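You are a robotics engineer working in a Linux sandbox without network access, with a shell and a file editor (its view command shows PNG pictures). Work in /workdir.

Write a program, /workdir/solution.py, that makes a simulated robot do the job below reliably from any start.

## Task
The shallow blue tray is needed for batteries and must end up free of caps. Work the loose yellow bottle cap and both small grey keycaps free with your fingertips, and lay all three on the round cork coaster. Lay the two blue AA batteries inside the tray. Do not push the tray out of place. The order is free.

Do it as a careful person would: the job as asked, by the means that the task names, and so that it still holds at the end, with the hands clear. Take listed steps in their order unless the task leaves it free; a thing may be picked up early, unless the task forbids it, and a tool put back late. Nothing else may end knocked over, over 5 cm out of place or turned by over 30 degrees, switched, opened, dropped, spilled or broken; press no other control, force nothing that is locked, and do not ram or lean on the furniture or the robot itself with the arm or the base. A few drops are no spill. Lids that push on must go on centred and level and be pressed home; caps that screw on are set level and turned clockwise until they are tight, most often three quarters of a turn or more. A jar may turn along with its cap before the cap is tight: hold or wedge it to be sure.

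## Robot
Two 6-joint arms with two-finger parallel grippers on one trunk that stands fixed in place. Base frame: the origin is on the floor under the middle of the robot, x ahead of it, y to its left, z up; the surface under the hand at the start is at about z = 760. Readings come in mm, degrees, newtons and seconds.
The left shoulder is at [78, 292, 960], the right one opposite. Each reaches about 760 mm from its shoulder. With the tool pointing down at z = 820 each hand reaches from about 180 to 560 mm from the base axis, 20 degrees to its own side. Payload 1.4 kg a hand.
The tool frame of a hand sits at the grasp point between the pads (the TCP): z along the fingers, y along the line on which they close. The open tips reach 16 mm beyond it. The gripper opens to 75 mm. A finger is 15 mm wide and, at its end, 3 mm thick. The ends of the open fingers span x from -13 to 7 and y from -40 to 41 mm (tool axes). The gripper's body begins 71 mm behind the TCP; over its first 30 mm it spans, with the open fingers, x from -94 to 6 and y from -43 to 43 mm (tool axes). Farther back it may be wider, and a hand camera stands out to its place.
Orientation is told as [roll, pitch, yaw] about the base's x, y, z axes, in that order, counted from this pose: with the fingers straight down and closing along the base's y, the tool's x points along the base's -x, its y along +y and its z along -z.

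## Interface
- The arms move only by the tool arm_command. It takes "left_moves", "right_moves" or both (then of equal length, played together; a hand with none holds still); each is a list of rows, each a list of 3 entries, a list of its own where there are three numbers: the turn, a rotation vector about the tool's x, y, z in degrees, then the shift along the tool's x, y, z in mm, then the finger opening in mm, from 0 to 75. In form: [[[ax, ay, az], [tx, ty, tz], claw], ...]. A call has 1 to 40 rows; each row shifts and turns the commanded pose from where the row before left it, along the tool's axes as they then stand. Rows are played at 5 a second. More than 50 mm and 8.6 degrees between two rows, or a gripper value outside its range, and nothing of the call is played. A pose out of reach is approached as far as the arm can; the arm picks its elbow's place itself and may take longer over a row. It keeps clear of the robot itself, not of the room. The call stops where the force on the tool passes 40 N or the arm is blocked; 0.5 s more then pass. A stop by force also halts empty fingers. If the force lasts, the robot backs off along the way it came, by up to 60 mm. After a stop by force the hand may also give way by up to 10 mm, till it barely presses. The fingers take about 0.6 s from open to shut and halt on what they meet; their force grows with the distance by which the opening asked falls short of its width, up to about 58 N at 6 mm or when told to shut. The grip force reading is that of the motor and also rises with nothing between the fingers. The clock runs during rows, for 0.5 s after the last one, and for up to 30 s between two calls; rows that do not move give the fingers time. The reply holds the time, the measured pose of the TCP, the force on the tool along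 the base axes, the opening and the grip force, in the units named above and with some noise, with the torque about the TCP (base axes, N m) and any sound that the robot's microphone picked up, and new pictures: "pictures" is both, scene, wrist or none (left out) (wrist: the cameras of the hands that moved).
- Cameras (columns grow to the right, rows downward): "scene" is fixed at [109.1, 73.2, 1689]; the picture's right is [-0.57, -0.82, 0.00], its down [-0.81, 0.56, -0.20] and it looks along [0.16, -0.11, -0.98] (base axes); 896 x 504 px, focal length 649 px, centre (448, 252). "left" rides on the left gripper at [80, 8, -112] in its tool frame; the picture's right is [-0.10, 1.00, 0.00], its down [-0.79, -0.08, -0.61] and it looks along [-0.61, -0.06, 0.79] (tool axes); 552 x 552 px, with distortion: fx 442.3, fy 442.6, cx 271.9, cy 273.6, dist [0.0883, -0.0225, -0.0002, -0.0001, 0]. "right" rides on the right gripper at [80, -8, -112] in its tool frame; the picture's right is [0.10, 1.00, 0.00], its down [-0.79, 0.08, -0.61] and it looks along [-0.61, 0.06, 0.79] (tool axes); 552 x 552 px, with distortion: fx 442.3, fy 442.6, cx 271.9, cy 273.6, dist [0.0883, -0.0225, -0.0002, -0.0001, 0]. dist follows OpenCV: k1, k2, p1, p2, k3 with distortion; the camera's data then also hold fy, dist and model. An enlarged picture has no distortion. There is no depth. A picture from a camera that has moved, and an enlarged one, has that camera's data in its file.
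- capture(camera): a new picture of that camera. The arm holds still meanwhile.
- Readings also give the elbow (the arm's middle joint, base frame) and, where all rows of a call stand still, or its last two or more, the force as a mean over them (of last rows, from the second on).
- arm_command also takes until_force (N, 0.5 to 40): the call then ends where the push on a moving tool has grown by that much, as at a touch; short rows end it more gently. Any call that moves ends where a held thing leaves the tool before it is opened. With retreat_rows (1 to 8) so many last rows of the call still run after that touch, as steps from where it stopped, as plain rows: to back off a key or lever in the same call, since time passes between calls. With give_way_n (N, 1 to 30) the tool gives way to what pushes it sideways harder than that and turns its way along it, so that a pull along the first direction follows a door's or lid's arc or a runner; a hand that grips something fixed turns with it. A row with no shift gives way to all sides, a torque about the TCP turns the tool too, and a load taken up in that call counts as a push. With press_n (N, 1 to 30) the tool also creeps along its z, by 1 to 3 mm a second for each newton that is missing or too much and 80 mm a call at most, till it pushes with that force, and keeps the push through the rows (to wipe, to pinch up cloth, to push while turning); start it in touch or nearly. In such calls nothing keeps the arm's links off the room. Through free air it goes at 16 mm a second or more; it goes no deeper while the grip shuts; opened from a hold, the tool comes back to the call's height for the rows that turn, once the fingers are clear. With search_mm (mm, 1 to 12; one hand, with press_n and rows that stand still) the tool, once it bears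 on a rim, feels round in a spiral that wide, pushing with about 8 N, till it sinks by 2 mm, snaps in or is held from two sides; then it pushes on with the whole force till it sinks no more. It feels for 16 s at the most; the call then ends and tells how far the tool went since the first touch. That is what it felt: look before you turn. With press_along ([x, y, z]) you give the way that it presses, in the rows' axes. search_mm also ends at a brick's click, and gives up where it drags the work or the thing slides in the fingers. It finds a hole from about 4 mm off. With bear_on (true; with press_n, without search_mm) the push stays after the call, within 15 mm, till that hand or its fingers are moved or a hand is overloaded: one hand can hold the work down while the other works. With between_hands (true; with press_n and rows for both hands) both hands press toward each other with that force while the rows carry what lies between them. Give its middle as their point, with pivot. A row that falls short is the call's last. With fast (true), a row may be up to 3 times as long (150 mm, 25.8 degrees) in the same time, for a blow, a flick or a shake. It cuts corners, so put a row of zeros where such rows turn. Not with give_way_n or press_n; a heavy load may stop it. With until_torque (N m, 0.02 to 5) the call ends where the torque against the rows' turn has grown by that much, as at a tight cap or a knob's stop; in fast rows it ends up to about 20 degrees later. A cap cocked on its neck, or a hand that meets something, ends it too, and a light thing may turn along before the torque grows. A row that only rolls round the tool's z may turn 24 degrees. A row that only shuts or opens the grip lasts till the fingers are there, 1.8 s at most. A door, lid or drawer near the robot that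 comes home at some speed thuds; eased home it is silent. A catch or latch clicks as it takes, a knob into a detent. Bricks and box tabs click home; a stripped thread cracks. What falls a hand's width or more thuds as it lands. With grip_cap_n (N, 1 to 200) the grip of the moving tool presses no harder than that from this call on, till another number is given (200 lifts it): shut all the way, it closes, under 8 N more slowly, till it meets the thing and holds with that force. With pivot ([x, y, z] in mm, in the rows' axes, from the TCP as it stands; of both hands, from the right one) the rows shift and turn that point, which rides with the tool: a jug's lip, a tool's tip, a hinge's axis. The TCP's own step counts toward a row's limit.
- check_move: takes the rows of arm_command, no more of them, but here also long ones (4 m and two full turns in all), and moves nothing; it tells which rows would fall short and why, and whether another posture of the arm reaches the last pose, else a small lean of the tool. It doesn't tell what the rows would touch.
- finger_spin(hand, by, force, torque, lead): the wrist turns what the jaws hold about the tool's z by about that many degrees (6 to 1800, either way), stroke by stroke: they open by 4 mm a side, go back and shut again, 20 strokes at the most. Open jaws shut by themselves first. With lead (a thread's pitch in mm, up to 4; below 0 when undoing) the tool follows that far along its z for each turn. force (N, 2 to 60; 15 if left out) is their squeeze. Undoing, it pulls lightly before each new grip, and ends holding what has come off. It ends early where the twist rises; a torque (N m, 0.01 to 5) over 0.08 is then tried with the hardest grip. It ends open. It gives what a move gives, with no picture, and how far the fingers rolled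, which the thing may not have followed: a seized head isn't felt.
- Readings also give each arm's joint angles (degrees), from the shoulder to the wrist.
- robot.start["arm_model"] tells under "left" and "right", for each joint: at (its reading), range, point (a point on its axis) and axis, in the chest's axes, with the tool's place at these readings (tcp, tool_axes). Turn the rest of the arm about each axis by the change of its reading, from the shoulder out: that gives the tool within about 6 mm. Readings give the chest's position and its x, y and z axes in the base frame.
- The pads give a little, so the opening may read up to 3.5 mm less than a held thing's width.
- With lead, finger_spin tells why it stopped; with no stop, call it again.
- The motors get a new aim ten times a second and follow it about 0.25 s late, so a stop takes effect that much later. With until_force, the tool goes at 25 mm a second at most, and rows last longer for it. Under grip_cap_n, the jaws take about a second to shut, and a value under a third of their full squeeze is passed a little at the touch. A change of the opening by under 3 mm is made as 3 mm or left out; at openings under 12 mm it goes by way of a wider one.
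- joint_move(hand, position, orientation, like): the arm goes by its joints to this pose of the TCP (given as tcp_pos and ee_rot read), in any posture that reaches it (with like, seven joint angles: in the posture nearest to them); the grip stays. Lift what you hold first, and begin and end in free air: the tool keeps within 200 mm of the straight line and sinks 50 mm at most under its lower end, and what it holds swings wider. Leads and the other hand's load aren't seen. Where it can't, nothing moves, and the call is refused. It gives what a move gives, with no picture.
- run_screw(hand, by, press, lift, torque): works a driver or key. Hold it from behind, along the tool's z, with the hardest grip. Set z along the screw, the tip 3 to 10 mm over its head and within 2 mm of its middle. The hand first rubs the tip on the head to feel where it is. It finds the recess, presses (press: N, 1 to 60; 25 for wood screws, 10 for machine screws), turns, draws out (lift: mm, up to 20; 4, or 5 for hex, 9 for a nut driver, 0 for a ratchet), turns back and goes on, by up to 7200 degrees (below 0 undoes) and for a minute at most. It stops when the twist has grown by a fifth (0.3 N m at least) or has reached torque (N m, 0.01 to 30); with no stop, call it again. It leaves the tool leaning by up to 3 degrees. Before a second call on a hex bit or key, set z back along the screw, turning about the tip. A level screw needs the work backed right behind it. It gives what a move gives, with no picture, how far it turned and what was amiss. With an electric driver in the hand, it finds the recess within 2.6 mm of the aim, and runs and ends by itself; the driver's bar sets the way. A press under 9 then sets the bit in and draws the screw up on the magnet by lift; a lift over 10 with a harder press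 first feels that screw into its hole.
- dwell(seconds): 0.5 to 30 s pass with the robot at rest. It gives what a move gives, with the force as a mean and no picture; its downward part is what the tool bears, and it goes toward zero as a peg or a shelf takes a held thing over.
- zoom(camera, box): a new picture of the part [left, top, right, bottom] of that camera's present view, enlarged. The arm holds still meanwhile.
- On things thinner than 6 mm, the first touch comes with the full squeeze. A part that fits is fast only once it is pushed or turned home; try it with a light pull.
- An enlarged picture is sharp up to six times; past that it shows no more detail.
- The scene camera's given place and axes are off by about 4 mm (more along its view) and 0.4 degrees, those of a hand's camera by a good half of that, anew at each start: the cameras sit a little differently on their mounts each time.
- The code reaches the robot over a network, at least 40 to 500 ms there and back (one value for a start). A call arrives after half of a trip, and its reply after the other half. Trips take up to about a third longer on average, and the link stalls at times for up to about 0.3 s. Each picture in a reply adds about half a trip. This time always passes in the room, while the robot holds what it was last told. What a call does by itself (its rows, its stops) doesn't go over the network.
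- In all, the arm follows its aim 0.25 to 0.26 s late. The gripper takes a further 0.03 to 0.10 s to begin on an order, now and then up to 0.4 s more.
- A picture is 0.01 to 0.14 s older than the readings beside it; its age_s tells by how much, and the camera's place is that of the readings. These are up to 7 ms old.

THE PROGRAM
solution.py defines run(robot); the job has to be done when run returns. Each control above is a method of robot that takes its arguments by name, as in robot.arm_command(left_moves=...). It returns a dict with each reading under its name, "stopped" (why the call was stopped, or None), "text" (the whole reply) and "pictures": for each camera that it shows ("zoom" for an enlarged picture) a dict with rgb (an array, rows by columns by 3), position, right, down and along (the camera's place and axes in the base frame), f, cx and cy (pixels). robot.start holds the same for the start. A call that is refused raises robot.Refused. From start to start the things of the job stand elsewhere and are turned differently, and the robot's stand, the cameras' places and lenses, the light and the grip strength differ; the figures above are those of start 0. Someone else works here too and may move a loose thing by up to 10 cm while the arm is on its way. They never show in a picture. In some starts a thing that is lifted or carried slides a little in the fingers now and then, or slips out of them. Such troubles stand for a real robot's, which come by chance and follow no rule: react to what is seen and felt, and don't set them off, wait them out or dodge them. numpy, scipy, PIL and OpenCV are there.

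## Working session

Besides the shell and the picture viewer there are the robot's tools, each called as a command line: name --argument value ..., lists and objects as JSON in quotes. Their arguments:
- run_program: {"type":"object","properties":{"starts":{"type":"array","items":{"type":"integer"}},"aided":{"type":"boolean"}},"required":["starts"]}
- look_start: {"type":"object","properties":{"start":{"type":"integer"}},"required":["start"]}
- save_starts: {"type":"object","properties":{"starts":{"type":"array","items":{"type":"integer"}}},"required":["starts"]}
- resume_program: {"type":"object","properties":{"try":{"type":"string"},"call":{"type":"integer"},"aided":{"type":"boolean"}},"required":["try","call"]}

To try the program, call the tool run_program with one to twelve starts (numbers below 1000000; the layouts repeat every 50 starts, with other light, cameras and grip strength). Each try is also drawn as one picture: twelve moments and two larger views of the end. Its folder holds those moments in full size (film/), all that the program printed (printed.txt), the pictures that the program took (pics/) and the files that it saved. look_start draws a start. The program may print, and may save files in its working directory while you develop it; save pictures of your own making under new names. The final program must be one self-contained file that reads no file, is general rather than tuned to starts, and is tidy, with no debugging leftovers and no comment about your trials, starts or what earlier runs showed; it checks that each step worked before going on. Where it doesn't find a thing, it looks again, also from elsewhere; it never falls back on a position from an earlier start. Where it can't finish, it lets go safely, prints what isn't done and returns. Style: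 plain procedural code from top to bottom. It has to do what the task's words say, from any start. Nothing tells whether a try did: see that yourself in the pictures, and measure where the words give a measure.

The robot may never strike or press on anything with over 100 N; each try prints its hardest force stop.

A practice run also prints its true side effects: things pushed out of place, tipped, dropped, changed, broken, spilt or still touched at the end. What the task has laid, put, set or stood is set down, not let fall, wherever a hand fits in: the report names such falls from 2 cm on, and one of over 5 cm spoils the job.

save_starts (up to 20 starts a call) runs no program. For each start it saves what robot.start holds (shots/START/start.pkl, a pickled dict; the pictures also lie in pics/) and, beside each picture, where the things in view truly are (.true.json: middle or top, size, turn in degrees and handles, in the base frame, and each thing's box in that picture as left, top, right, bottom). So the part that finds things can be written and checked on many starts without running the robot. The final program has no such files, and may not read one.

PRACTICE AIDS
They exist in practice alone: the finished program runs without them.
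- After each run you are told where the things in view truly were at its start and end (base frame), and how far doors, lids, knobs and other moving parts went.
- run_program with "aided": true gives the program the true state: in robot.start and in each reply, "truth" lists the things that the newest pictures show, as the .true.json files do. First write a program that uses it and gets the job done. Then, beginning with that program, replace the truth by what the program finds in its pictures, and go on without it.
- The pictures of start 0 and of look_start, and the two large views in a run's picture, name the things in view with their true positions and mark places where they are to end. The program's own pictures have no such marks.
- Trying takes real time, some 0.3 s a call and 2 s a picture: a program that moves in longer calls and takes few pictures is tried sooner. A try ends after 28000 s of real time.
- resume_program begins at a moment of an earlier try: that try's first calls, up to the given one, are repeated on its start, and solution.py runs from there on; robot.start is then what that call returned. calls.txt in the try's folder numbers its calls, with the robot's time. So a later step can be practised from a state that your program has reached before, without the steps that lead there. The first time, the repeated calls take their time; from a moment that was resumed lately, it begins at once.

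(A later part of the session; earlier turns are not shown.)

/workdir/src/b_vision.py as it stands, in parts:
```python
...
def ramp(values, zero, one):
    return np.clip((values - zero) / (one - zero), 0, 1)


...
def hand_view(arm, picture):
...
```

```bash
cd /workdir && cat src/e_plan.py src/f_job.py; cat dev/hook.py dev/build.sh
```

```text
# ---------------------------------------------------------------- planning

@lru_cache(maxsize=64)
def finger_ends(opening):
    return np.vstack([finger_points(opening, side, np.linspace(16, -12, 9), 5) for side in (-1, 1)])


def fingers_at(pose, opening):
    return pose[0] + finger_ends(opening) @ pose[1].T


def tip_height(pose, opening):
    return fingers_at(pose, opening)[:, 2].min()


def clearance(world, points, but=None):
    """How far points stay from the tray's walls and from the things that lie about."""
    least = np.inf
    for thing in world['things']:
        if thing is but or thing['kind'] == 'coaster':
            continue
        beside, top = distance_from(thing, points), FLOOR[thing.get('rests_on', 'desk')] + SIZE[thing['kind']][2]
        if thing['kind'] == 'tray':
            beside = np.abs(beside + TRAY_WALL / 2) - TRAY_WALL / 2
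        least = min(least, np.maximum(beside, points[:, 2] - top).min())
    return least


def grip_pose(thing, axes, opening):
    """The hand's pose with a thing between the fingers and their tips at what it rests on."""
    position = np.r_[thing['pose'][:2], 0.0] - axes @ GRIP_POINT
    tips = FLOOR[thing['rests_on']] + (0.0 if thing['rests_on'] == 'desk' else 1.0)
    return raised((position, axes), tips - tip_height((position, axes), opening))


def grips(world, thing):
    """Ways to put the open fingers round a thing. The roomy and upright ones have the most merit."""
    kind = thing['kind']
    step = {'cap': 10, 'keycap': 90, 'battery': 180}[kind]
    ways = []
    for yaw, lean, roll, gap in product(thing['pose'][2] + np.arange(0, 360, step), LEANS, rolls(kind), (3.0, 4.0, 5.0, 6.0)):
        opening = SIZE[kind][1] + 2 * gap
        pose = grip_pose(thing, tool_axes(yaw, lean, roll), opening)
        room = min(gap, clearance(world, fingers_at(pose, opening), but=thing))
        if room > -1:
            merit = room - 0.03 * lean - 0.15 * abs(roll)
            ways.append({'pose': pose, 'yaw': yaw, 'lean': lean, 'opening': opening, 'merit': merit})
    return ways


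def rolls(kind):
    """A battery may be held rolled about its own axis, which lets the arm reach farther."""
    return (0, -8, 8, -15, 15) if kind == 'battery' else (0,)


def make_load(thing, pose, lean):
    """A thing as the fingers hold it, with its hull in the tool's frame."""
    kind = thing['kind']
    hull = (to_world(thing['pose'], solid(kind), FLOOR[thing['rests_on']]) - pose[0]) @ pose[1]
    hull[:, 1] -= hull[:, 1].mean()
    return {'kind': kind, 'hull': hull, 'lean': lean, 'taken_at': pose}


def berths(world, kind):
    """Places on the coaster or in the tray, each with a merit. Those near the edge leave room for the other things."""
    goal = known(world, GOAL[kind])[0]
    if goal['kind'] == 'coaster':
        places = [(23 * np.cos(angle), 23 * np.sin(angle), 0.0) for angle in np.radians(np.arange(0, 360, 60))]
    else:
        places = [(x, y, -0.1 * abs(x) - 0.05 * abs(abs(y) - 22)) for x in (-15, 0, 15) for y in (-30, -22, 0, 22, 30)]
    return [(to_world(goal['pose'], [x, y, 0]), merit) for x, y, merit in places]


def plan_laying(world, arm, load):
    """The best way to let go of a load, level as it was taken up, or None if the arm reaches none."""
    kind = load['kind']
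    opening = SIZE[kind][1] + 2 * RELEASE_GAP
    goal = known(world, GOAL[kind])[0]
    usual = goal['pose'][2] if kind == 'battery' else bearing(arm, goal['pose'])
    hand = hand_pose(arm)[0]
    ways = []
    for (place, merit), turn, roll in product(berths(world, kind), range(-180, 180, 15), rolls(kind)):
        axes = tool_axes(usual + turn, load['lean'], roll)
        hull = load['hull'] @ axes.T
        pose = np.r_[place[:2] - hull[:, :2].mean(axis=0), FLOOR[goal['kind']] - hull[:, 2].min()], axes
        pose = raised(pose, max(0.0, FLOOR[goal['kind']] - tip_height(pose, opening)))
        room = clearance(world, np.vstack([pose[0] + hull, fingers_at(pose, opening)]))
        merit += min(room, AMPLE_ROOM) - 0.1 * abs(roll) - 0.015 * abs(wrapped(turn, 180))
        merit -= 0.005 * (apart(pose[0], hand) - apart(goal['pose'], hand))
        if room > 0.5:
            ways.append({'pose': pose, 'merit': merit})
    return best_reached(arm, ways, CARRY)


def best_reached(arm, ways, height):
    for way in sorted(ways, key=lambda way: -way['merit']):
        if reaches(arm, raised(way['pose'], height)) and reaches(arm, way['pose']):
            return way
    return None


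def plan_taking(world, thing):
    """An arm and a grip with which a thing can be both taken and laid where it belongs, or None."""
    ways = grips(world, thing)
    for arm in world['arms'][::-1] if thing['kind'] == 'battery' else world['arms']:
        best, best_merit = None, -np.inf
        for lean in LEANS:
            worthwhile = [way for way in ways if way['lean'] == lean and way['merit'] + AMPLE_ROOM - 0.3 > best_merit]
            grip = best_reached(arm, worthwhile, HOVER + 25)
            laying = grip and plan_laying(world, arm, make_load(thing, grip['pose'], lean))
            if laying and grip['merit'] + laying['merit'] > best_merit:
                best, best_merit = grip, grip['merit'] + laying['merit']
        if best:
            return dict(best, arm=arm)
    return None
# ---------------------------------------------------------------- the job

def holds(arm):
    return arm['load'] is not None and arm['width'] > 5


def has_shifted(thing, before):
    period = {'cap': 1, 'keycap': 90, 'battery': 180}[thing['kind']]
    return apart(thing['pose'], before) > 8 or abs(wrapped(thing['pose'][2] - before[2], period)) > 7


def line_up(robot, world, thing, grip):
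    """Brings the open fingers over a thing by sight. Gives the pose in which to grip, or None if the thing is not there."""
    arm, before = grip['arm'], thing['pose']
    make_way(robot, world, arm)
    rise(robot, arm, 45.0)
    arm['opening'] = grip['opening']
    pose = grip['pose']
    for height in (HOVER + 25, HOVER, HOVER, HOVER):
        look(robot, world, arm, raised(pose, height), pace=45.0 if height > HOVER else 15.0)
        if not is_known(world, thing) or has_shifted(thing, before):
            return None
        pose = grip_pose(thing, pose[1], grip['opening'])
        if height == HOVER and apart(hand_pose(arm)[0], pose[0]) < 2.0:
            break
    return pose


def take(robot, world, thing, grip):
    """Picks a thing up and tells whether the fingers hold it."""
    arm = grip['arm']
    pose = line_up(robot, world, thing, grip)
    if pose is None:
        return False
    thing['checked'] = False
    if lower(robot, arm, pose) < 5:
        set_fingers(robot, arm, 0.0)
        if 0.45 * SIZE[thing['kind']][1] < arm['width'] < grip['opening'] - 2:
            arm['load'] = make_load(thing, hand_pose(arm), grip['lean'])
            forget(world, thing)
            move(robot, arm, raised(hand_pose(arm), CARRY), pace=10.0)
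            return holds(arm)
        set_fingers(robot, arm, grip['opening'])
    rise(robot, arm, 35.0)
    return False


def release(robot, world, arm):
    """Opens the fingers a little and draws them straight up. The thing is taken to lie where they were."""
    kind = arm['load']['kind']
    position, axes = hand_pose(arm)
    place = position + axes @ arm['load']['hull'].mean(axis=0)
    pose = np.r_[place[:2], np.degrees(np.arctan2(-axes[0, 1], axes[1, 1]))]
    set_fingers(robot, arm, max(arm['width'], SIZE[kind][1]) + 2 * RELEASE_GAP)
    arm['load'] = None
    world['things'].append({'kind': kind, 'pose': pose, 'rests_on': support_at(world, pose), 'checked': False})
    rise(robot, arm, 35.0)


def lay(robot, world, arm):
    """Carries the load low to where it belongs, looks again and sets it down. Tells whether it did."""
    goal = GOAL[arm['load']['kind']]
    over = None
    for _ in range(7):
        if missing(world, goal) and not search(robot, world, goal, only=arm):
            return False
        laying = holds(arm) and plan_laying(world, arm, arm['load'])
        if not laying:
            return False
        pose = laying['pose']
        if over is None or apart(over[0], pose[0]) > 6 or np.linalg.norm(turn_between(over[1], pose[1])) > 5:
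            over = raised(pose, CARRY)
            look(robot, world, arm, over, pace=25.0)
        elif lower(robot, arm, pose) < 8 and holds(arm):
            release(robot, world, arm)
            return True
        elif holds(arm):
            look_at(robot, world, arm, pose[0], 60.0)
            over = None
    return False


def let_go(robot, world, arm):
    """Empties a hand: what it still holds goes back where it was taken from."""
    if holds(arm):
        pose = arm['load']['taken_at']
        rise(robot, arm, CARRY)
        move(robot, arm, raised(pose, CARRY), pace=25.0)
        lower(robot, arm, pose)
    if holds(arm):
        release(robot, world, arm)
    elif arm['load']:
        world['last_place'][arm['load']['kind']] = hand_pose(arm)[0][:2]
        arm['load'] = None
        rise(robot, arm, 35.0)


def take_stock(robot, world):
    """Looks at every thing that was touched since it was last seen, and searches for those that are missing."""
    for thing in world['things']:
        if thing['kind'] in GOAL and not thing['checked']:
            arms = [arm for arm in world['arms'] if not arm['parked'] and viewpoint(arm, thing['pose'], 130.0)]
            look_at(robot, world, arms[0] if arms else nearer_arm(world, thing['pose']), thing['pose'])
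    for kind in ('tray', 'coaster', 'cap', 'keycap', 'battery'):
        if missing(world, kind):
            search(robot, world, kind)


def next_task(world):
    """The next thing to move, with a grip for it: the tray is emptied before it is filled."""
    waiting = [thing for kind in ('cap', 'keycap', 'battery') for thing in known(world, kind)
               if known(world, GOAL[kind]) and not is_home(world, thing)]
    for thing in waiting:
        grip = plan_taking(world, thing)
        if grip:
            return thing, grip
    return None, None


def unfinished(world):
    counts = {kind: COUNT[kind] - sum(is_home(world, thing) for thing in known(world, kind)) for kind in GOAL}
    return [f'{count} {kind} not brought to the {GOAL[kind]}' for kind, count in counts.items() if count]


def do_job(robot, world):
    for arm in world['arms']:
        park(robot, arm)
    if not all(gauge(robot, world, arm) for arm in world['arms'][::-1]):
        return
    for _ in range(25):
        take_stock(robot, world)
        thing, grip = next_task(world)
        if thing is None:
            return
        if not (take(robot, world, thing, grip) and lay(robot, world, grip['arm'])):
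            let_go(robot, world, grip['arm'])


def run(robot):
    world = {'arms': [make_arm(robot.start, name) for name in ('left', 'right')], 'things': [], 'refuted': [],
             'last_place': {}}
    try:
        do_job(robot, world)
    except robot.Refused as refusal:
        print('A call was refused:', refusal)
    for arm in world['arms']:
        let_go(robot, world, arm)
        park(robot, arm)
    problems = unfinished(world)
    print('Not done: ' + '; '.join(problems) if problems else 'Done.')


# ================= development hook
import pickle as _pk, copy as _cp, traceback as _tb
_L=[];_T=[];_S={'n':0}
np.set_printoptions(suppress=True,linewidth=200,precision=1)
def _say(*a): _T.append(' '.join(str(x) for x in a))
def _brief(w): return ' '.join(f"{t['kind'][:3]}{np.round(t['pose'],1).tolist()}q{t.get('quality',0):.2f}" for t in w['things'])
def _wrap(name,fn):
    f=globals()[name]
    globals()[name]=lambda *a,**k: fn(f,*a,**k)
def _play(f,robot,arm,rows,**k):
    class R:
        def arm_command(self,**kw):
            r=robot.arm_command(**kw);_S['r']=r;_S['n']+=1;return r
    ok=f(R(),arm,rows,**k);r=_S['r']
    if not ok:_say('   !!',r['stopped'],r['text'][-300:].replace('\n',' | '))
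    snd=[l for l in r['text'].split('\n') if 'sound' in l.lower() or 'thud' in l.lower()]
    if snd:_say('   sound',snd)
    return ok
_wrap('play',_play)
def _move(f,robot,arm,pose,*a,**k):
    q0=arm['joints'];ok=f(robot,arm,pose,*a,**k);p=hand_pose(arm);r=_S['r']
    _say(f"  {_S['n']} t{r['time']:.0f} move",arm['name'][0],pose[0],'err',p[0]-pose[0],'F',r[arm['name']+'_contact_force'],'w',arm['width'])
    _L.append(('move',arm['name'],pose,q0,arm['joints'],arm['aim'],arm['sag'],arm['offsets'],r[arm['name']+'_contact_force']))
    return ok
_wrap('move',_move)
def _tt(f,world,arm,view):
    _L.append(('view',_cp.deepcopy(arm),_cp.deepcopy({k:v for k,v in world.items() if k!='arms'}),_S['r'].get('truth'),_S['n']));_S['v']=sum(l[0]=='view' for l in _L)-1
    return f(world,arm,view)
_wrap('track_tray',_tt)
def _look(f,robot,world,arm,*a,**k):
    g=f(robot,world,arm,*a,**k);t=known(world,'tray')
    _say(f" V{_S['v']}",arm['name'][0],'G' if g else '-',np.round(t[0]['fit'],2) if t else '',_brief(world));return g
_wrap('look',_look)
def _step(name):
    def g(f,*a,**k):
        d=[x for x in a if isinstance(x,str)]+[f"{x['kind']}" for x in a if isinstance(x,dict) and 'kind' in x]+[f"{x['arm']['name']} yaw {wrapped(x['yaw']):.0f} lean {x['lean']} open {x['opening']:.1f} merit {x['merit']:.1f}" for x in a if isinstance(x,dict) and 'merit' in x]
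        _say('>',name,*d);r=f(*a,**k);_say('<',name,r if not isinstance(r,list) else np.round(r).tolist());return r
    _wrap(name,g)
for _n in('take','lay','search','let_go','gauge','leads','lower'):_step(_n)
def _sf(f,robot,arm,o):
    f(robot,arm,o);_say('  fingers',o,'->',arm['width'],_S['r'][arm['name']+'_grip_force'])
_wrap('set_fingers',_sf)
def _sv(f,arms,pic):
    _L.append(('scene',_cp.deepcopy(arms),pic));return f(arms,pic)
_wrap('scene_view',_sv)
def _run(f,robot):
    try:f(robot)
    except Exception:
        _say(_tb.format_exc());print(_tb.format_exc()[-600:])
    _pk.dump(_L,open('log.pkl','wb'));open('dev.txt','w').write('\n'.join(_T)+'\n')
_wrap('run',_run)
cd /workdir
python - "$1" <<'P'
import sys,glob
s='\n\n\n'.join(open(f).read().strip('\n') for f in sorted(glob.glob('src/*.py')))+'\n'
if sys.argv[1]!='final': s+=open('dev/hook.py').read()
open('solution.py','w').write(s)
P
```

```bash
cd /workdir && cat solution.py | tail -60 && ls runs && cat runs/008*/printed.txt | head -70
```

```text
    waiting = [thing for kind in ('cap', 'keycap', 'battery') for thing in known(world, kind)
               if known(world, GOAL[kind]) and not is_home(world, thing)]
    for thing in waiting:
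        grip = plan_taking(world, thing)
        if grip:
            return thing, grip
    return None, None


def unfinished(world):
    counts = {kind: COUNT[kind] - sum(is_home(world, thing) for thing in known(world, kind)) for kind in GOAL}
    return [f'{count} {kind} not brought to the {GOAL[kind]}' for kind, count in counts.items() if count]


def do_job(robot, world):
    for arm in world['arms']:
        park(robot, arm)
    if not all(gauge(robot, world, arm) for arm in world['arms'][::-1]):
        return
    for _ in range(25):
        take_stock(robot, world)
        thing, grip = next_task(world)
        if thing is None:
            return
        if not (take(robot, world, thing, grip) and lay(robot, world, grip['arm'])):
            let_go(robot, world, grip['arm'])


def run(robot):
    world = {'arms': [make_arm(robot.start, name) for name in ('left', 'right')], 'things': [], 'refuted': [],
             'last_place': {}}
    try:
        do_job(robot, world)
    except robot.Refused as refusal:
        print('A call was refused:', refusal)
    for arm in world['arms']:
        let_go(robot, world, arm)
        park(robot, arm)
    problems = unfinished(world)
    print('Not done: ' + '; '.join(problems) if problems else 'Done.')

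def run(robot):
    import pickle
    arms=[make_arm(robot.start,n) for n in('left','right')];D=[]
    for a in arms: park(robot,a)
    rng=np.random.default_rng(0)
    for arm,P in ((arms[0],[((450,-20),-90,12),((500,20),0,26),((380,200),-10,5)]),(arms[1],[((300,-130),-40,5),((450,20),0,19)])):
        for xy,yaw,lean in P:
            base=(np.array([*xy,810.]),tool_axes(yaw,lean))
            def raw(pose,pace,tag,hold=1):
                aim=joints_for(arm,pose)[0];q0=arm['joints'];rows=rows_to(arm,aim,pace)+still_rows(arm,hold);arm['aim']=aim;play(robot,arm,rows)
                D.append((arm['name'],xy,tag,pace,q0,aim,arm['joints'],forward(arm,arm['joints'])[0]-pose[0]))
            for pace in (3,7,12,30,3,7,12,30,12):
                b=(base[0]+np.r_[rng.uniform(-2,2,2),0],base[1]);arm['opening']=26.
                raw(raised(b,70),45,'up');raw(raised(b,45),pace,'d1');raw(raised(b,20),pace,'d2');raw(b,pace,'d3')
                if pace==12:
                    raw(b,pace,'wait',10)
                    q0=arm['joints'];set_fingers(robot,arm,0);D.append((arm['name'],xy,'shut',pace,q0,arm['aim'],arm['joints'],forward(arm,arm['joints'])[0]-b[0]))
        park(robot,arm)
    pickle.dump(D,open('log.pkl','wb'))
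004_start0
005_start0
005_start3
006_start8
007_start0
008_start0
```

```bash
cd /workdir && cut -c1-170 runs/007_start0/dev.txt | grep -v '^ V' | head -120
```

```text
  1 t2 move l [230. 310. 980.] err [-0.9  1.5  0.9] F [2.7, -0.5, 1.0] w 75.0
  2 t4 move r [ 230. -310.  980.] err [-0.1  1.2  0.6] F [3.1, 0.5, 1.0] w 75.0
> gauge
> search tray
> leads tray
< leads [[449.0, -2.0]]
  3 t7 move r [416.8 -27.  926. ] err [ 2.8  0.7 -2.3] F [-4.9, -3.0, -1.5] w 75.0
< search True
  5 t10 move r [418.4 -24.3 926. ] err [ 0.1 -0.4 -1.4] F [-4.7, -3.7, -2.3] w 75.0
  7 t13 move r [435.3 -47.1 880.3] err [-0.2 -0.3 -2.6] F [4.6, 2.5, 0.7] w 75.0
  9 t18 move r [423.1   2.1 887.3] err [0.6 0.1 0.5] F [-1.8, -2.4, 0.7] w 75.0
< gauge True
> gauge
  11 t22 move r [ 230. -310.  980.] err [-0.6 -0.6  0.8] F [2.5, -0.7, 1.3] w 75.0
  12 t25 move l [420.1  27.8 926. ] err [ 1.4 -1.8 -1. ] F [-2.9, 2.6, -0.9] w 75.0
  14 t28 move l [399.1   1.3 880.3] err [-1.3  0.7 -2.4] F [4.1, -5.0, -0.4] w 75.0
  16 t33 move l [442.4  34.8 887.3] err [-0.3  0.2 -0.9] F [-3.3, 1.5, -0.9] w 75.0
< gauge True
> search coaster
  18 t38 move l [230. 310. 980.] err [-0.9  0.7  0.7] F [2.3, -0.3, 1.3] w 75.0
> leads coaster
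< leads [[370.0, 205.0], [630.0, -1.0], [590.0, 74.0]]
  19 t40 move l [371.9 204.4 931. ] err [ 2.1 -0.3 -0.3] F [-1.0, 1.7, -0.3] w 75.0
< search True
> search battery
  21 t44 move l [230. 310. 980.] err [-1.2 -1.1  0.5] F [2.8, -1.2, 2.2] w 75.0
  22 t46 move r [444.  -58.7 945.3] err [ 2.5  1.3 -0.7] F [-6.3, -3.5, -2.9] w 75.0
  24 t50 move r [ 230. -310.  980.] err [-1.4 -0.3  0.1] F [2.0, 1.1, 1.8] w 75.0
> leads battery
< leads [[288.0, -136.0], [405.0, -226.0]]
  25 t53 move r [ 289.1 -135.1  931. ] err [-1.3 -0.2 -0.8] F [-2.7, -2.5, -0.3] w 75.0
< search True
> take cap left yaw -110 lean 12 open 41.5 merit 4.6
  27 t57 move r [ 230. -310.  980.] err [-2.8  0.5  0.6] F [2.2, 0.6, 1.4] w 75.0
  28 t61 move l [452.5 -14.2 826.5] err [ 1.8  1.  -0.8] F [-5.8, 5.8, -0.1] w 40.9
  30 t64 move l [449.  -19.9 801.5] err [-0.4  1.3 -1. ] F [-0.1, -0.1, 1.0] w 40.9
> lower
  32 t66 move l [447.9 -19.8 793.5] err [-2.2  1.9 -4.6] F [-0.1, 0.2, 0.9] w 40.9
  33 t68 move l [447.9 -19.8 786.5] err [-1.4  0.8 -2.1] F [3.0, -1.9, 0.7] w 40.9
  34 t69 move l [447.9 -19.8 781.5] err [0.8 2.2 0.7] F [-6.4, 5.8, 1.1] w 40.9
< lower 0.6711152458882452
  fingers 0.0 -> 31.1 11.0
  36 t73 move l [448.8 -19.  808.2] err [-0.9  1.1 -4.7] F [2.4, -1.5, -1.2] w 31.1
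< take True
> lay
  37 t77 move l [378.2 196.2 810.6] err [-1.   0.3 -1.4] F [3.5, -1.4, -1.5] w 31.1
> lower
  39 t80 move l [374.1 199.5 796.6] err [-1.1 -0.2 -1.8] F [0.9, -0.6, 1.6] w 31.1
  40 t81 move l [374.1 199.5 789.6] err [-0.7  0.7 -1.7] F [-0.1, -0.1, 0.3] w 31.1
  41 t82 move l [374.1 199.5 784.6] err [-0.7  1.  -1.4] F [0.3, -1.1, 0.9] w 31.1
< lower -1.3972888801765748
  fingers 38.5 -> 38.0 0.0
  43 t86 move l [373.1 200.4 811.9] err [-0.4 -0.4  0. ] F [0.5, 0.5, -1.5] w 38.0
< lay True
  44 t87 move l [376.9 199.4 911. ] err [-1.1  1.2 -0.1] F [-4.5, 1.3, -0.5] w 75.0
> take keycap left yaw -84 lean 33 open 24.0 merit 0.1
  46 t93 move l [462.1  48.1 826.3] err [ 2.2 -0.4 -0.6] F [-4.6, 3.0, 1.4] w 23.9
< take False
> let_go
< let_go None
> take keycap left yaw 3 lean 5 open 26.0 merit 3.9
  48 t98 move l [438.5  30.1 826.1] err [-0.8  1.2 -0.8] F [-5.8, 4.5, -0.4] w 27.1
  50 t101 move l [440.4  30.9 801.1] err [ 0.8  0.7 -0.5] F [-0.9, -2.0, 0.9] w 27.1
> lower
  52 t104 move l [441.1  32.5 793.1] err [ 0.1 -0.3 -1. ] F [0.0, -1.0, 1.1] w 27.1
  53 t105 move l [441.1  32.5 786.1] err [-0.1 -0.2 -0.6] F [0.7, -1.0, 1.8] w 27.1
  54 t106 move l [441.1  32.5 781.1] err [-0.4  0.   0.5] F [0.2, -0.9, 2.2] w 27.1
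< lower 0.5417022253211599
  fingers 0.0 -> 16.8 10.3
  56 t110 move l [440.7  32.3 807.5] err [-1.7  1.6 -2.4] F [0.6, -0.3, -2.9] w 16.8
< take True
> lay
  57 t113 move l [382.6 237.7 809.9] err [-0.4  1.1 -1.2] F [3.5, -1.1, -1.5] w 16.8
  59 t116 move l [358.9 235.8 809.9] err [ 0.9  1.1 -0.2] F [3.3, -0.1, 0.7] w 16.8
> lower
  61 t119 move l [354.3 234.4 795.9] err [-0.1  0.4 -0.6] F [-0.2, 0.8, 2.2] w 16.8
  62 t120 move l [354.3 234.4 788.9] err [-0.5  0.2 -0.8] F [0.2, -0.3, 1.7] w 16.8
  63 t121 move l [354.3 234.4 783.9] err [-1.4  0.1 -1.2] F [-0.6, -0.1, 2.1] w 16.8
< lower -1.2464437734449803
  fingers 25.0 -> 24.8 0.1
  65 t125 move l [352.8 234.5 811.5] err [ 0.1 -0.2  0.7] F [0.4, 0.6, -2.4] w 24.8
< lay True
  66 t127 move l [354.4 234.  911. ] err [-1.9  0.9  0.9] F [1.2, 0.1, -2.0] w 74.8
> take keycap left yaw 2 lean 26 open 26.0 merit 3.2
  68 t131 move l [466.4  33.3 826.6] err [ 0.4 -1.7 -0.7] F [0.8, -0.8, -0.2] w 41.8
  70 t134 move l [466.4  35.6 801.6] err [-0.5  0.4 -0.4] F [0.3, -0.3, 1.6] w 26.7
> lower
  72 t137 move l [467.2  37.3 793.6] err [-1.5 -1.  -0.3] F [-0.4, -0.1, 1.7] w 26.7
  73 t138 move l [467.2  37.3 786.6] err [-1.  -0.4 -0.5] F [-0.8, -0.5, 1.4] w 26.7
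  74 t139 move l [467.2  37.3 781.6] err [-0.6 -0.6  1. ] F [-5.0, 3.3, 1.9] w 26.7
< lower 1.0350799687925019
  fingers 0.0 -> 16.8 11.0
  76 t144 move l [470.6  33.9 808.8] err [-0.6  0.5 -1.4] F [-1.7, 0.9, -1.3] w 16.8
< take True
> lay
  77 t147 move l [379.5 237.3 811.4] err [-0.5 -0.   0.1] F [2.5, -2.4, -0.9] w 15.5
  79 t150 move l [387.7 221.6 811.4] err [-0.4  0.4 -1.9] F [-1.9, 1.9, 1.9] w 14.7
> lower
  81 t153 move l [389.1 218.4 797.4] err [ 0.8 -0.4  0.6] F [0.3, 0.1, 2.6] w 14.7
  82 t154 move l [389.1 218.4 790.4] err [ 0.5 -0.  -1.5] F [0.5, -0.4, 2.1] w 14.5
  83 t156 move l [389.1 218.4 785.4] err [ 0.8 -1.   0.6] F [-0.4, 1.0, 3.9] w 14.1
< lower 0.6307062021671754
  fingers 25.0 -> 25.2 0.0
  85 t159 move l [389.5 217.7 812. ] err [ 1.6 -0.5  1.1] F [0.9, 0.4, -2.3] w 25.2
< lay True
  86 t161 move l [392.4 216.8 911. ] err [-0.6 -0.7  0.2] F [0.2, 0.8, -0.3] w 75.0
> take battery right yaw -49 lean 5 open 26.4 merit 5.8
  88 t165 move l [230. 310. 980.] err [-1.3  0.3  1.4] F [2.9, -1.1, 1.6] w 75.0
  89 t168 move r [ 418.2 -216.6  821.5] err [ 1.4 -0.8 -0.8] F [-4.2, -0.7, -0.5] w 26.0
  91 t170 move r [ 416.7 -222.2  796.5] err [-2.2 -1.7 -2.4] F [-0.1, -0.1, 1.9] w 26.0
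  93 t172 move r [ 417.  -222.9  796.5] err [-2.6 -0.2 -2.8] F [2.6, 0.6, -0.7] w 26.0
  95 t174 move r [ 417.  -222.1  796.5] err [-1.4 -0.3 -0.1] F [-0.3, -0.4, -2.5] w 26.0
> lower
  97 t177 move r [ 417.1 -221.7  788.5] err [-2.  -0.5 -1.4] F [-1.8, -1.0, 0.9] w 26.0
  98 t178 move r [ 417.1 -221.7  781.5] err [-0.   0.3 -0.1] F [-2.6, -0.8, 1.7] w 26.0
  99 t180 move r [ 417.1 -221.7  776.5] err [-0.8 -0.1  0.4] F [1.3, -0.5, 3.0] w 26.0
< lower 0.41739050299338487
  fingers 0.0 -> 13.7 13.7
  101 t184 move r [ 415.7 -222.   802.6] err [ 0.1  0.3 -0.3] F [0.1, -0.3, -2.1] w 13.7
< take True
```

```bash
cd /workdir && cat > dev/j2.py <<'E'
import pickle,numpy as np
np.set_printoptions(suppress=True,linewidth=200,precision=2)
D=pickle.load(open('runs/008_start0/log.pkl','rb'))
n=0
for d in D:
    if d[1]==(450,-20) or d[1]==(300,-130):
        if d[3] in (3,12) : print(d[0][0],d[2],d[3],'dq',d[6]-d[4],'lag',d[5]-d[6],'err',np.round(d[7],1))
E
python dev/j2.py | head -60
```

```text
l d1 3 dq [ 0.07  0.25  7.12 -6.18  0.04 -0.02] lag [ 0.08 -0.15 -0.89  0.46 -0.57 -0.13] err [-0.1  3.1 -5.1]
l d2 3 dq [ 0.02  0.12  4.55 -5.09 -0.04 -0.02] lag [ 0.06 -0.09 -0.08  0.02 -0.53 -0.11] err [ 0.8  1.9 -1.1]
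l d3 3 dq [ 0.02  0.05  3.38 -3.92  0.02  0.  ] lag [ 0.03  0.59 -0.31  0.06 -0.55 -0.12] err [1.4 1.3 3.7]
l d1 12 dq [ 0.04  0.06  6.19 -5.48  0.01  0.02] lag [-0.13 -0.24 -0.14  0.03 -0.5  -0.27] err [-0.7  0.8 -2.6]
l d2 12 dq [ 0.01  0.13  5.13 -5.4  -0.01  0.04] lag [-0.14 -0.13 -0.03 -0.04 -0.49 -0.3 ] err [-0.6  0.5 -1.2]
l d3 12 dq [ 0.02  0.05  2.99 -3.94 -0.02 -0.03] lag [-0.16  0.59  0.08  0.04 -0.47 -0.27] err [ 1.3 -1.4  5.4]
l wait 12 dq [ 0.02  0.06 -0.06  0.07  0.08  0.01] lag [-0.19  0.54  0.14 -0.03 -0.55 -0.28] err [ 1.2 -1.3  5.2]
l shut 12 dq [-0.01  0.1   0.7  -0.34 -0.39 -0.08] lag [-0.17  0.43 -0.56  0.31 -0.15 -0.2 ] err [-1.1 -0.6  1.2]
l d1 3 dq [-0.08 -0.12  5.87 -5.61  0.01 -0.  ] lag [ 0.   -0.02 -0.97  0.52 -0.12 -0.02] err [-1.3  1.6 -4.5]
l d2 3 dq [ 0.03  0.08  4.74 -5.11 -0.02  0.07] lag [-0.02  0.19 -0.58  0.2  -0.1  -0.09] err [-1.1  1.  -1. ]
l d3 3 dq [ 0.08  0.09  3.51 -4.32  0.09  0.09] lag [-0.1   0.89 -1.04  0.68 -0.19 -0.19] err [-0.3 -0.3  3. ]
l d1 12 dq [ 0.02  0.37  7.27 -6.16 -0.07 -0.02] lag [ 0.03  0.16 -1.45  0.79 -0.1   0.11] err [-1.3  2.  -5.1]
l d2 12 dq [ 0.04 -0.03  4.97 -5.46  0.04  0.12] lag [-0.    0.27 -0.9   0.64 -0.14 -0.01] err [-0.3  0.8 -1.7]
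l d3 12 dq [ 0.04  0.2   3.31 -3.86  0.04 -0.  ] lag [-0.05  0.76 -0.98  0.58 -0.18 -0.  ] err [-0.1  0.3  2.2]
l wait 12 dq [-0.   -0.04  0.11 -0.06 -0.   -0.  ] lag [-0.04  0.81 -1.09  0.64 -0.18 -0.  ] err [-0.2  0.4  2.1]
l shut 12 dq [-0.03  0.13 -0.37  0.45 -0.05  0.04] lag [-0.01  0.68 -0.71  0.19 -0.13 -0.04] err [-0.5  0.8  2.6]
l d1 12 dq [-0.09  0.1   7.02 -6.06  0.02 -0.06] lag [-0.03 -0.3  -0.59  0.27 -0.14 -0.03] err [-1.4  1.3 -5.1]
l d2 12 dq [ 0.06  0.    5.23 -5.6   0.05  0.12] lag [-0.09 -0.13 -0.45  0.34 -0.19 -0.14] err [-1.   0.4 -3.1]
l d3 12 dq [-0.03  0.01  2.98 -3.77 -0.   -0.01] lag [-0.06  0.59 -0.28  0.21 -0.18 -0.14] err [ 0.7 -0.7  3.8]
l wait 12 dq [ 0.01 -0.02  0.07 -0.05  0.    0.01] lag [-0.06  0.62 -0.35  0.26 -0.18 -0.15] err [ 0.6 -0.7  3.7]
l shut 12 dq [-0.03 -0.03  0.09  0.02 -0.07 -0.04] lag [-0.04  0.64 -0.44  0.24 -0.11 -0.11] err [ 0.3 -0.4  3.5]
r d1 3 dq [ 0.08  2.42  2.56 -5.6  -0.02  0.13] lag [ 0.11  0.2   0.64 -0.45  0.15  0.24] err [2.2 1.  3.5]
r d2 3 dq [ 0.    2.92  2.81 -5.74  0.    0.  ] lag [ 0.11  0.21  0.66 -0.48  0.15  0.24] err [2.5 1.2 3.5]
r d3 3 dq [-0.    2.56  2.02 -4.58 -0.   -0.  ] lag [ 0.11  0.38  0.53 -0.52  0.15  0.24] err [2.2 1.  3.7]
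r d1 12 dq [-0.01  1.51  2.58 -4.95  0.   -0.07] lag [ 0.03  0.22  0.67 -0.6   0.11  0.06] err [1.7 1.1 3.7]
r d2 12 dq [-0.06  2.98  2.77 -5.85 -0.04 -0.07] lag [ 0.1   0.18  0.74 -0.53  0.14  0.13] err [2.7 1.4 3.6]
r d3 12 dq [-0.01  2.63  1.98 -4.62 -0.   -0.01] lag [ 0.11  0.28  0.64 -0.54  0.14  0.14] err [2.6 1.3 3.6]
r wait 12 dq [-0.02 -0.02  0.06 -0.04 -0.   -0.02] lag [ 0.13  0.3   0.59 -0.5   0.14  0.16] err [2.5 1.1 3.5]
r shut 12 dq [-0.1   0.12  0.04  0.05 -0.03 -0.08] lag [ 0.23  0.17  0.55 -0.55  0.17  0.24] err [2.  0.3 2.8]
r d1 3 dq [ 0.1   1.56  2.18 -4.57  0.01  0.24] lag [ 0.41  0.39  0.56 -0.54  0.15  0.44] err [ 2.4 -0.6  4.1]
r d2 3 dq [ 0.04  2.94  2.83 -5.9   0.06  0.03] lag [ 0.37  0.38  0.56 -0.41  0.09  0.41] err [ 3.2 -0.1  3.9]
r d3 3 dq [-0.03  2.8   1.7  -4.59 -0.04 -0.04] lag [ 0.4   0.31  0.75 -0.43  0.13  0.45] err [4.4 0.5 4.1]
r d1 12 dq [-0.02  1.47  2.61 -5.06  0.06 -0.  ] lag [ 0.6   0.27  0.64 -0.35  0.1   0.74] err [ 3.9 -1.2  3.8]
r d2 12 dq [ 0.06  2.74  2.98 -5.72  0.    0.06] lag [ 0.53  0.45  0.49 -0.38  0.1   0.68] err [ 3.4 -1.1  4. ]
r d3 12 dq [-0.05  2.58  1.85 -4.42  0.    0.05] lag [ 0.58  0.59  0.53 -0.56  0.1   0.63] err [ 3.7 -1.2  4.7]
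r wait 12 dq [ 0.   -0.03  0.07 -0.04  0.    0.  ] lag [ 0.58  0.62  0.46 -0.52  0.1   0.62] err [ 3.5 -1.3  4.6]
r shut 12 dq [-0.01  0.18 -0.05 -0.03  0.03  0.  ] lag [ 0.59  0.44  0.51 -0.49  0.06  0.62] err [ 3.6 -1.4  3.9]
r d1 12 dq [ 0.06  1.33  2.46 -4.82 -0.07  0.08] lag [ 0.57  0.29  0.71 -0.67  0.12  0.6 ] err [ 3.1 -1.4  4.2]
r d2 12 dq [ 0.1   2.83  2.97 -5.91  0.06  0.09] lag [ 0.48  0.37  0.57 -0.49  0.06  0.51] err [ 3.3 -0.9  3.9]
r d3 12 dq [-0.04  2.75  1.64 -4.39 -0.   -0.04] lag [ 0.52  0.33  0.81 -0.68  0.06  0.56] err [ 4.3 -0.6  4.4]
r wait 12 dq [-0.01  0.    0.05 -0.06 -0.   -0.01] lag [ 0.53  0.33  0.75 -0.63  0.06  0.57] err [ 4.2 -0.7  4.2]
r shut 12 dq [ 0.02  0.01  0.07 -0.08  0.    0.02] lag [ 0.51  0.31  0.68 -0.55  0.06  0.55] err [ 4.  -0.7  3.9]
```

```bash
cd /workdir && cat dev/show.py dev/lib.py dev/tr.py; cat > dev/c1.py <<'E'
import sys;sys.path.insert(0,'dev')
from lib import *
import pickle
L=[l for l in pickle.load(open('runs/007_start0/log.pkl','rb')) if l[0]=='view']
ims=[]
for n in (15,22,23):
    arm=L[n][1];v=hand_view(arm,arm['picture'])
    rgb=v['sharp'];gb=(rgb[...,1]+3)/(rgb[...,2]+3);gr=(rgb[...,1]+3)/(rgb[...,0]+3)
    row=[np.clip(rgb,0,255)]+[np.dstack([m*255]*3) for m in (ramp(gb,1.2,4.5),ramp(gr,0.5,1.0))]
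    ims.append(np.hstack([r[:420] for r in row]))
cv2.imwrite('dev/v.png',np.vstack(ims)[...,::-1].astype(np.uint8))
E
python dev/c1.py
```

```text
exec(open('dev/lib.py').read())
import copy
# usage: show.py run:view ... ; redraws the survey of these views
def views(run):
    return [l for l in pickle.load(open(glob.glob(f'runs/{run}')[0]+'/log.pkl','rb')) if l[0]=='view']
def redo(l):
    arm=copy.deepcopy(l[1]);world=copy.deepcopy(l[2]);world['arms']=[arm];v=hand_view(arm,arm['picture']);track_tray(world,arm,v);return arm,world,v
if __name__=='__main__':
    o=[];C={}
    for a in sys.argv[1:]:
        run,k=a.split(':');C.setdefault(run,None);C[run]=C[run] or views(run);arm,world,v=redo(C[run][int(k)])
        im=np.clip(v['sharp']*1.1,0,255).astype(np.uint8)[:400].copy();im[cv2.Canny((v['clear'][:400]*255).astype(np.uint8),50,100)>0]=(90,90,255);txt=[]
        for kind in('coaster','battery','cap','keycap'):
            for t in measure(world,v,kind):
                z=FLOOR[t.get('rests_on','desk')];P=to_world(t['pose'],solid(kind) if kind!='coaster' else contour(kind,6),z)
                cv2.polylines(im,[cv2.convexHull(project(v['camera'],P).round().astype(np.int32))],True,(255,0,0) if t['quality']>.6 else (255,255,255),1)
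                txt.append(f"{kind[:3]}{np.round(t['pose']).astype(int).tolist()} q{t['quality']:.2f} s{t['score']:.2f} a{t['alone']:.2f} v{t['seen']:.2f}")
        cv2.putText(im,a[-12:],(5,395),0,.5,(255,255,255),1);o.append(im);print(a,'; '.join(txt))
    while len(o)%3:o.append(o[0]*0)
    cv2.imwrite('dev/v.png',np.vstack([np.hstack(o[k:k+3]) for k in range(0,len(o),3)])[:,:,::-1])
import pickle,json,glob,time,sys
for _f in sorted(glob.glob('/workdir/src/*.py')): exec(compile(open(_f).read(),_f,'exec'))
np.set_printoptions(suppress=True,linewidth=200,precision=2)
NAME={'lid':'cap','coaster':'coaster','spare w keycap':'keycap','spare a keycap':'keycap','alkaline battery':'battery','battery tray':'tray'}
def truth(i):
    th={}
    for c in ['scene','left','right']:
        for t in json.load(open(f'/workdir/shots/{i}/pics/000_{c}.true.json'))['things']:
            if 'centre' in t and t['name'] in NAME: th[(t['name'],tuple(t['centre']))]=t
    return list(th.values())
def shot(i): return pickle.load(open(f'/workdir/shots/{i}/start.pkl','rb'))
wrist_view=hand_view
exec(open('dev/lib.py').read())
for run in sys.argv[1:]:
    L=pickle.load(open(run+'/log.pkl','rb'));last={};out=[]
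    for k,l in enumerate([l for l in L if l[0]=='view']):
        for t in l[3] or []:
            if t['name'] in('battery tray','coaster') and 'centre' in t:
                c=(*t['centre'][:2],t['yaw'])
                if last.get(t['name'])!=c: out.append(f"V{k}:{t['name'][:3]}{c}");last[t['name']]=c
    print(run,*out)
```

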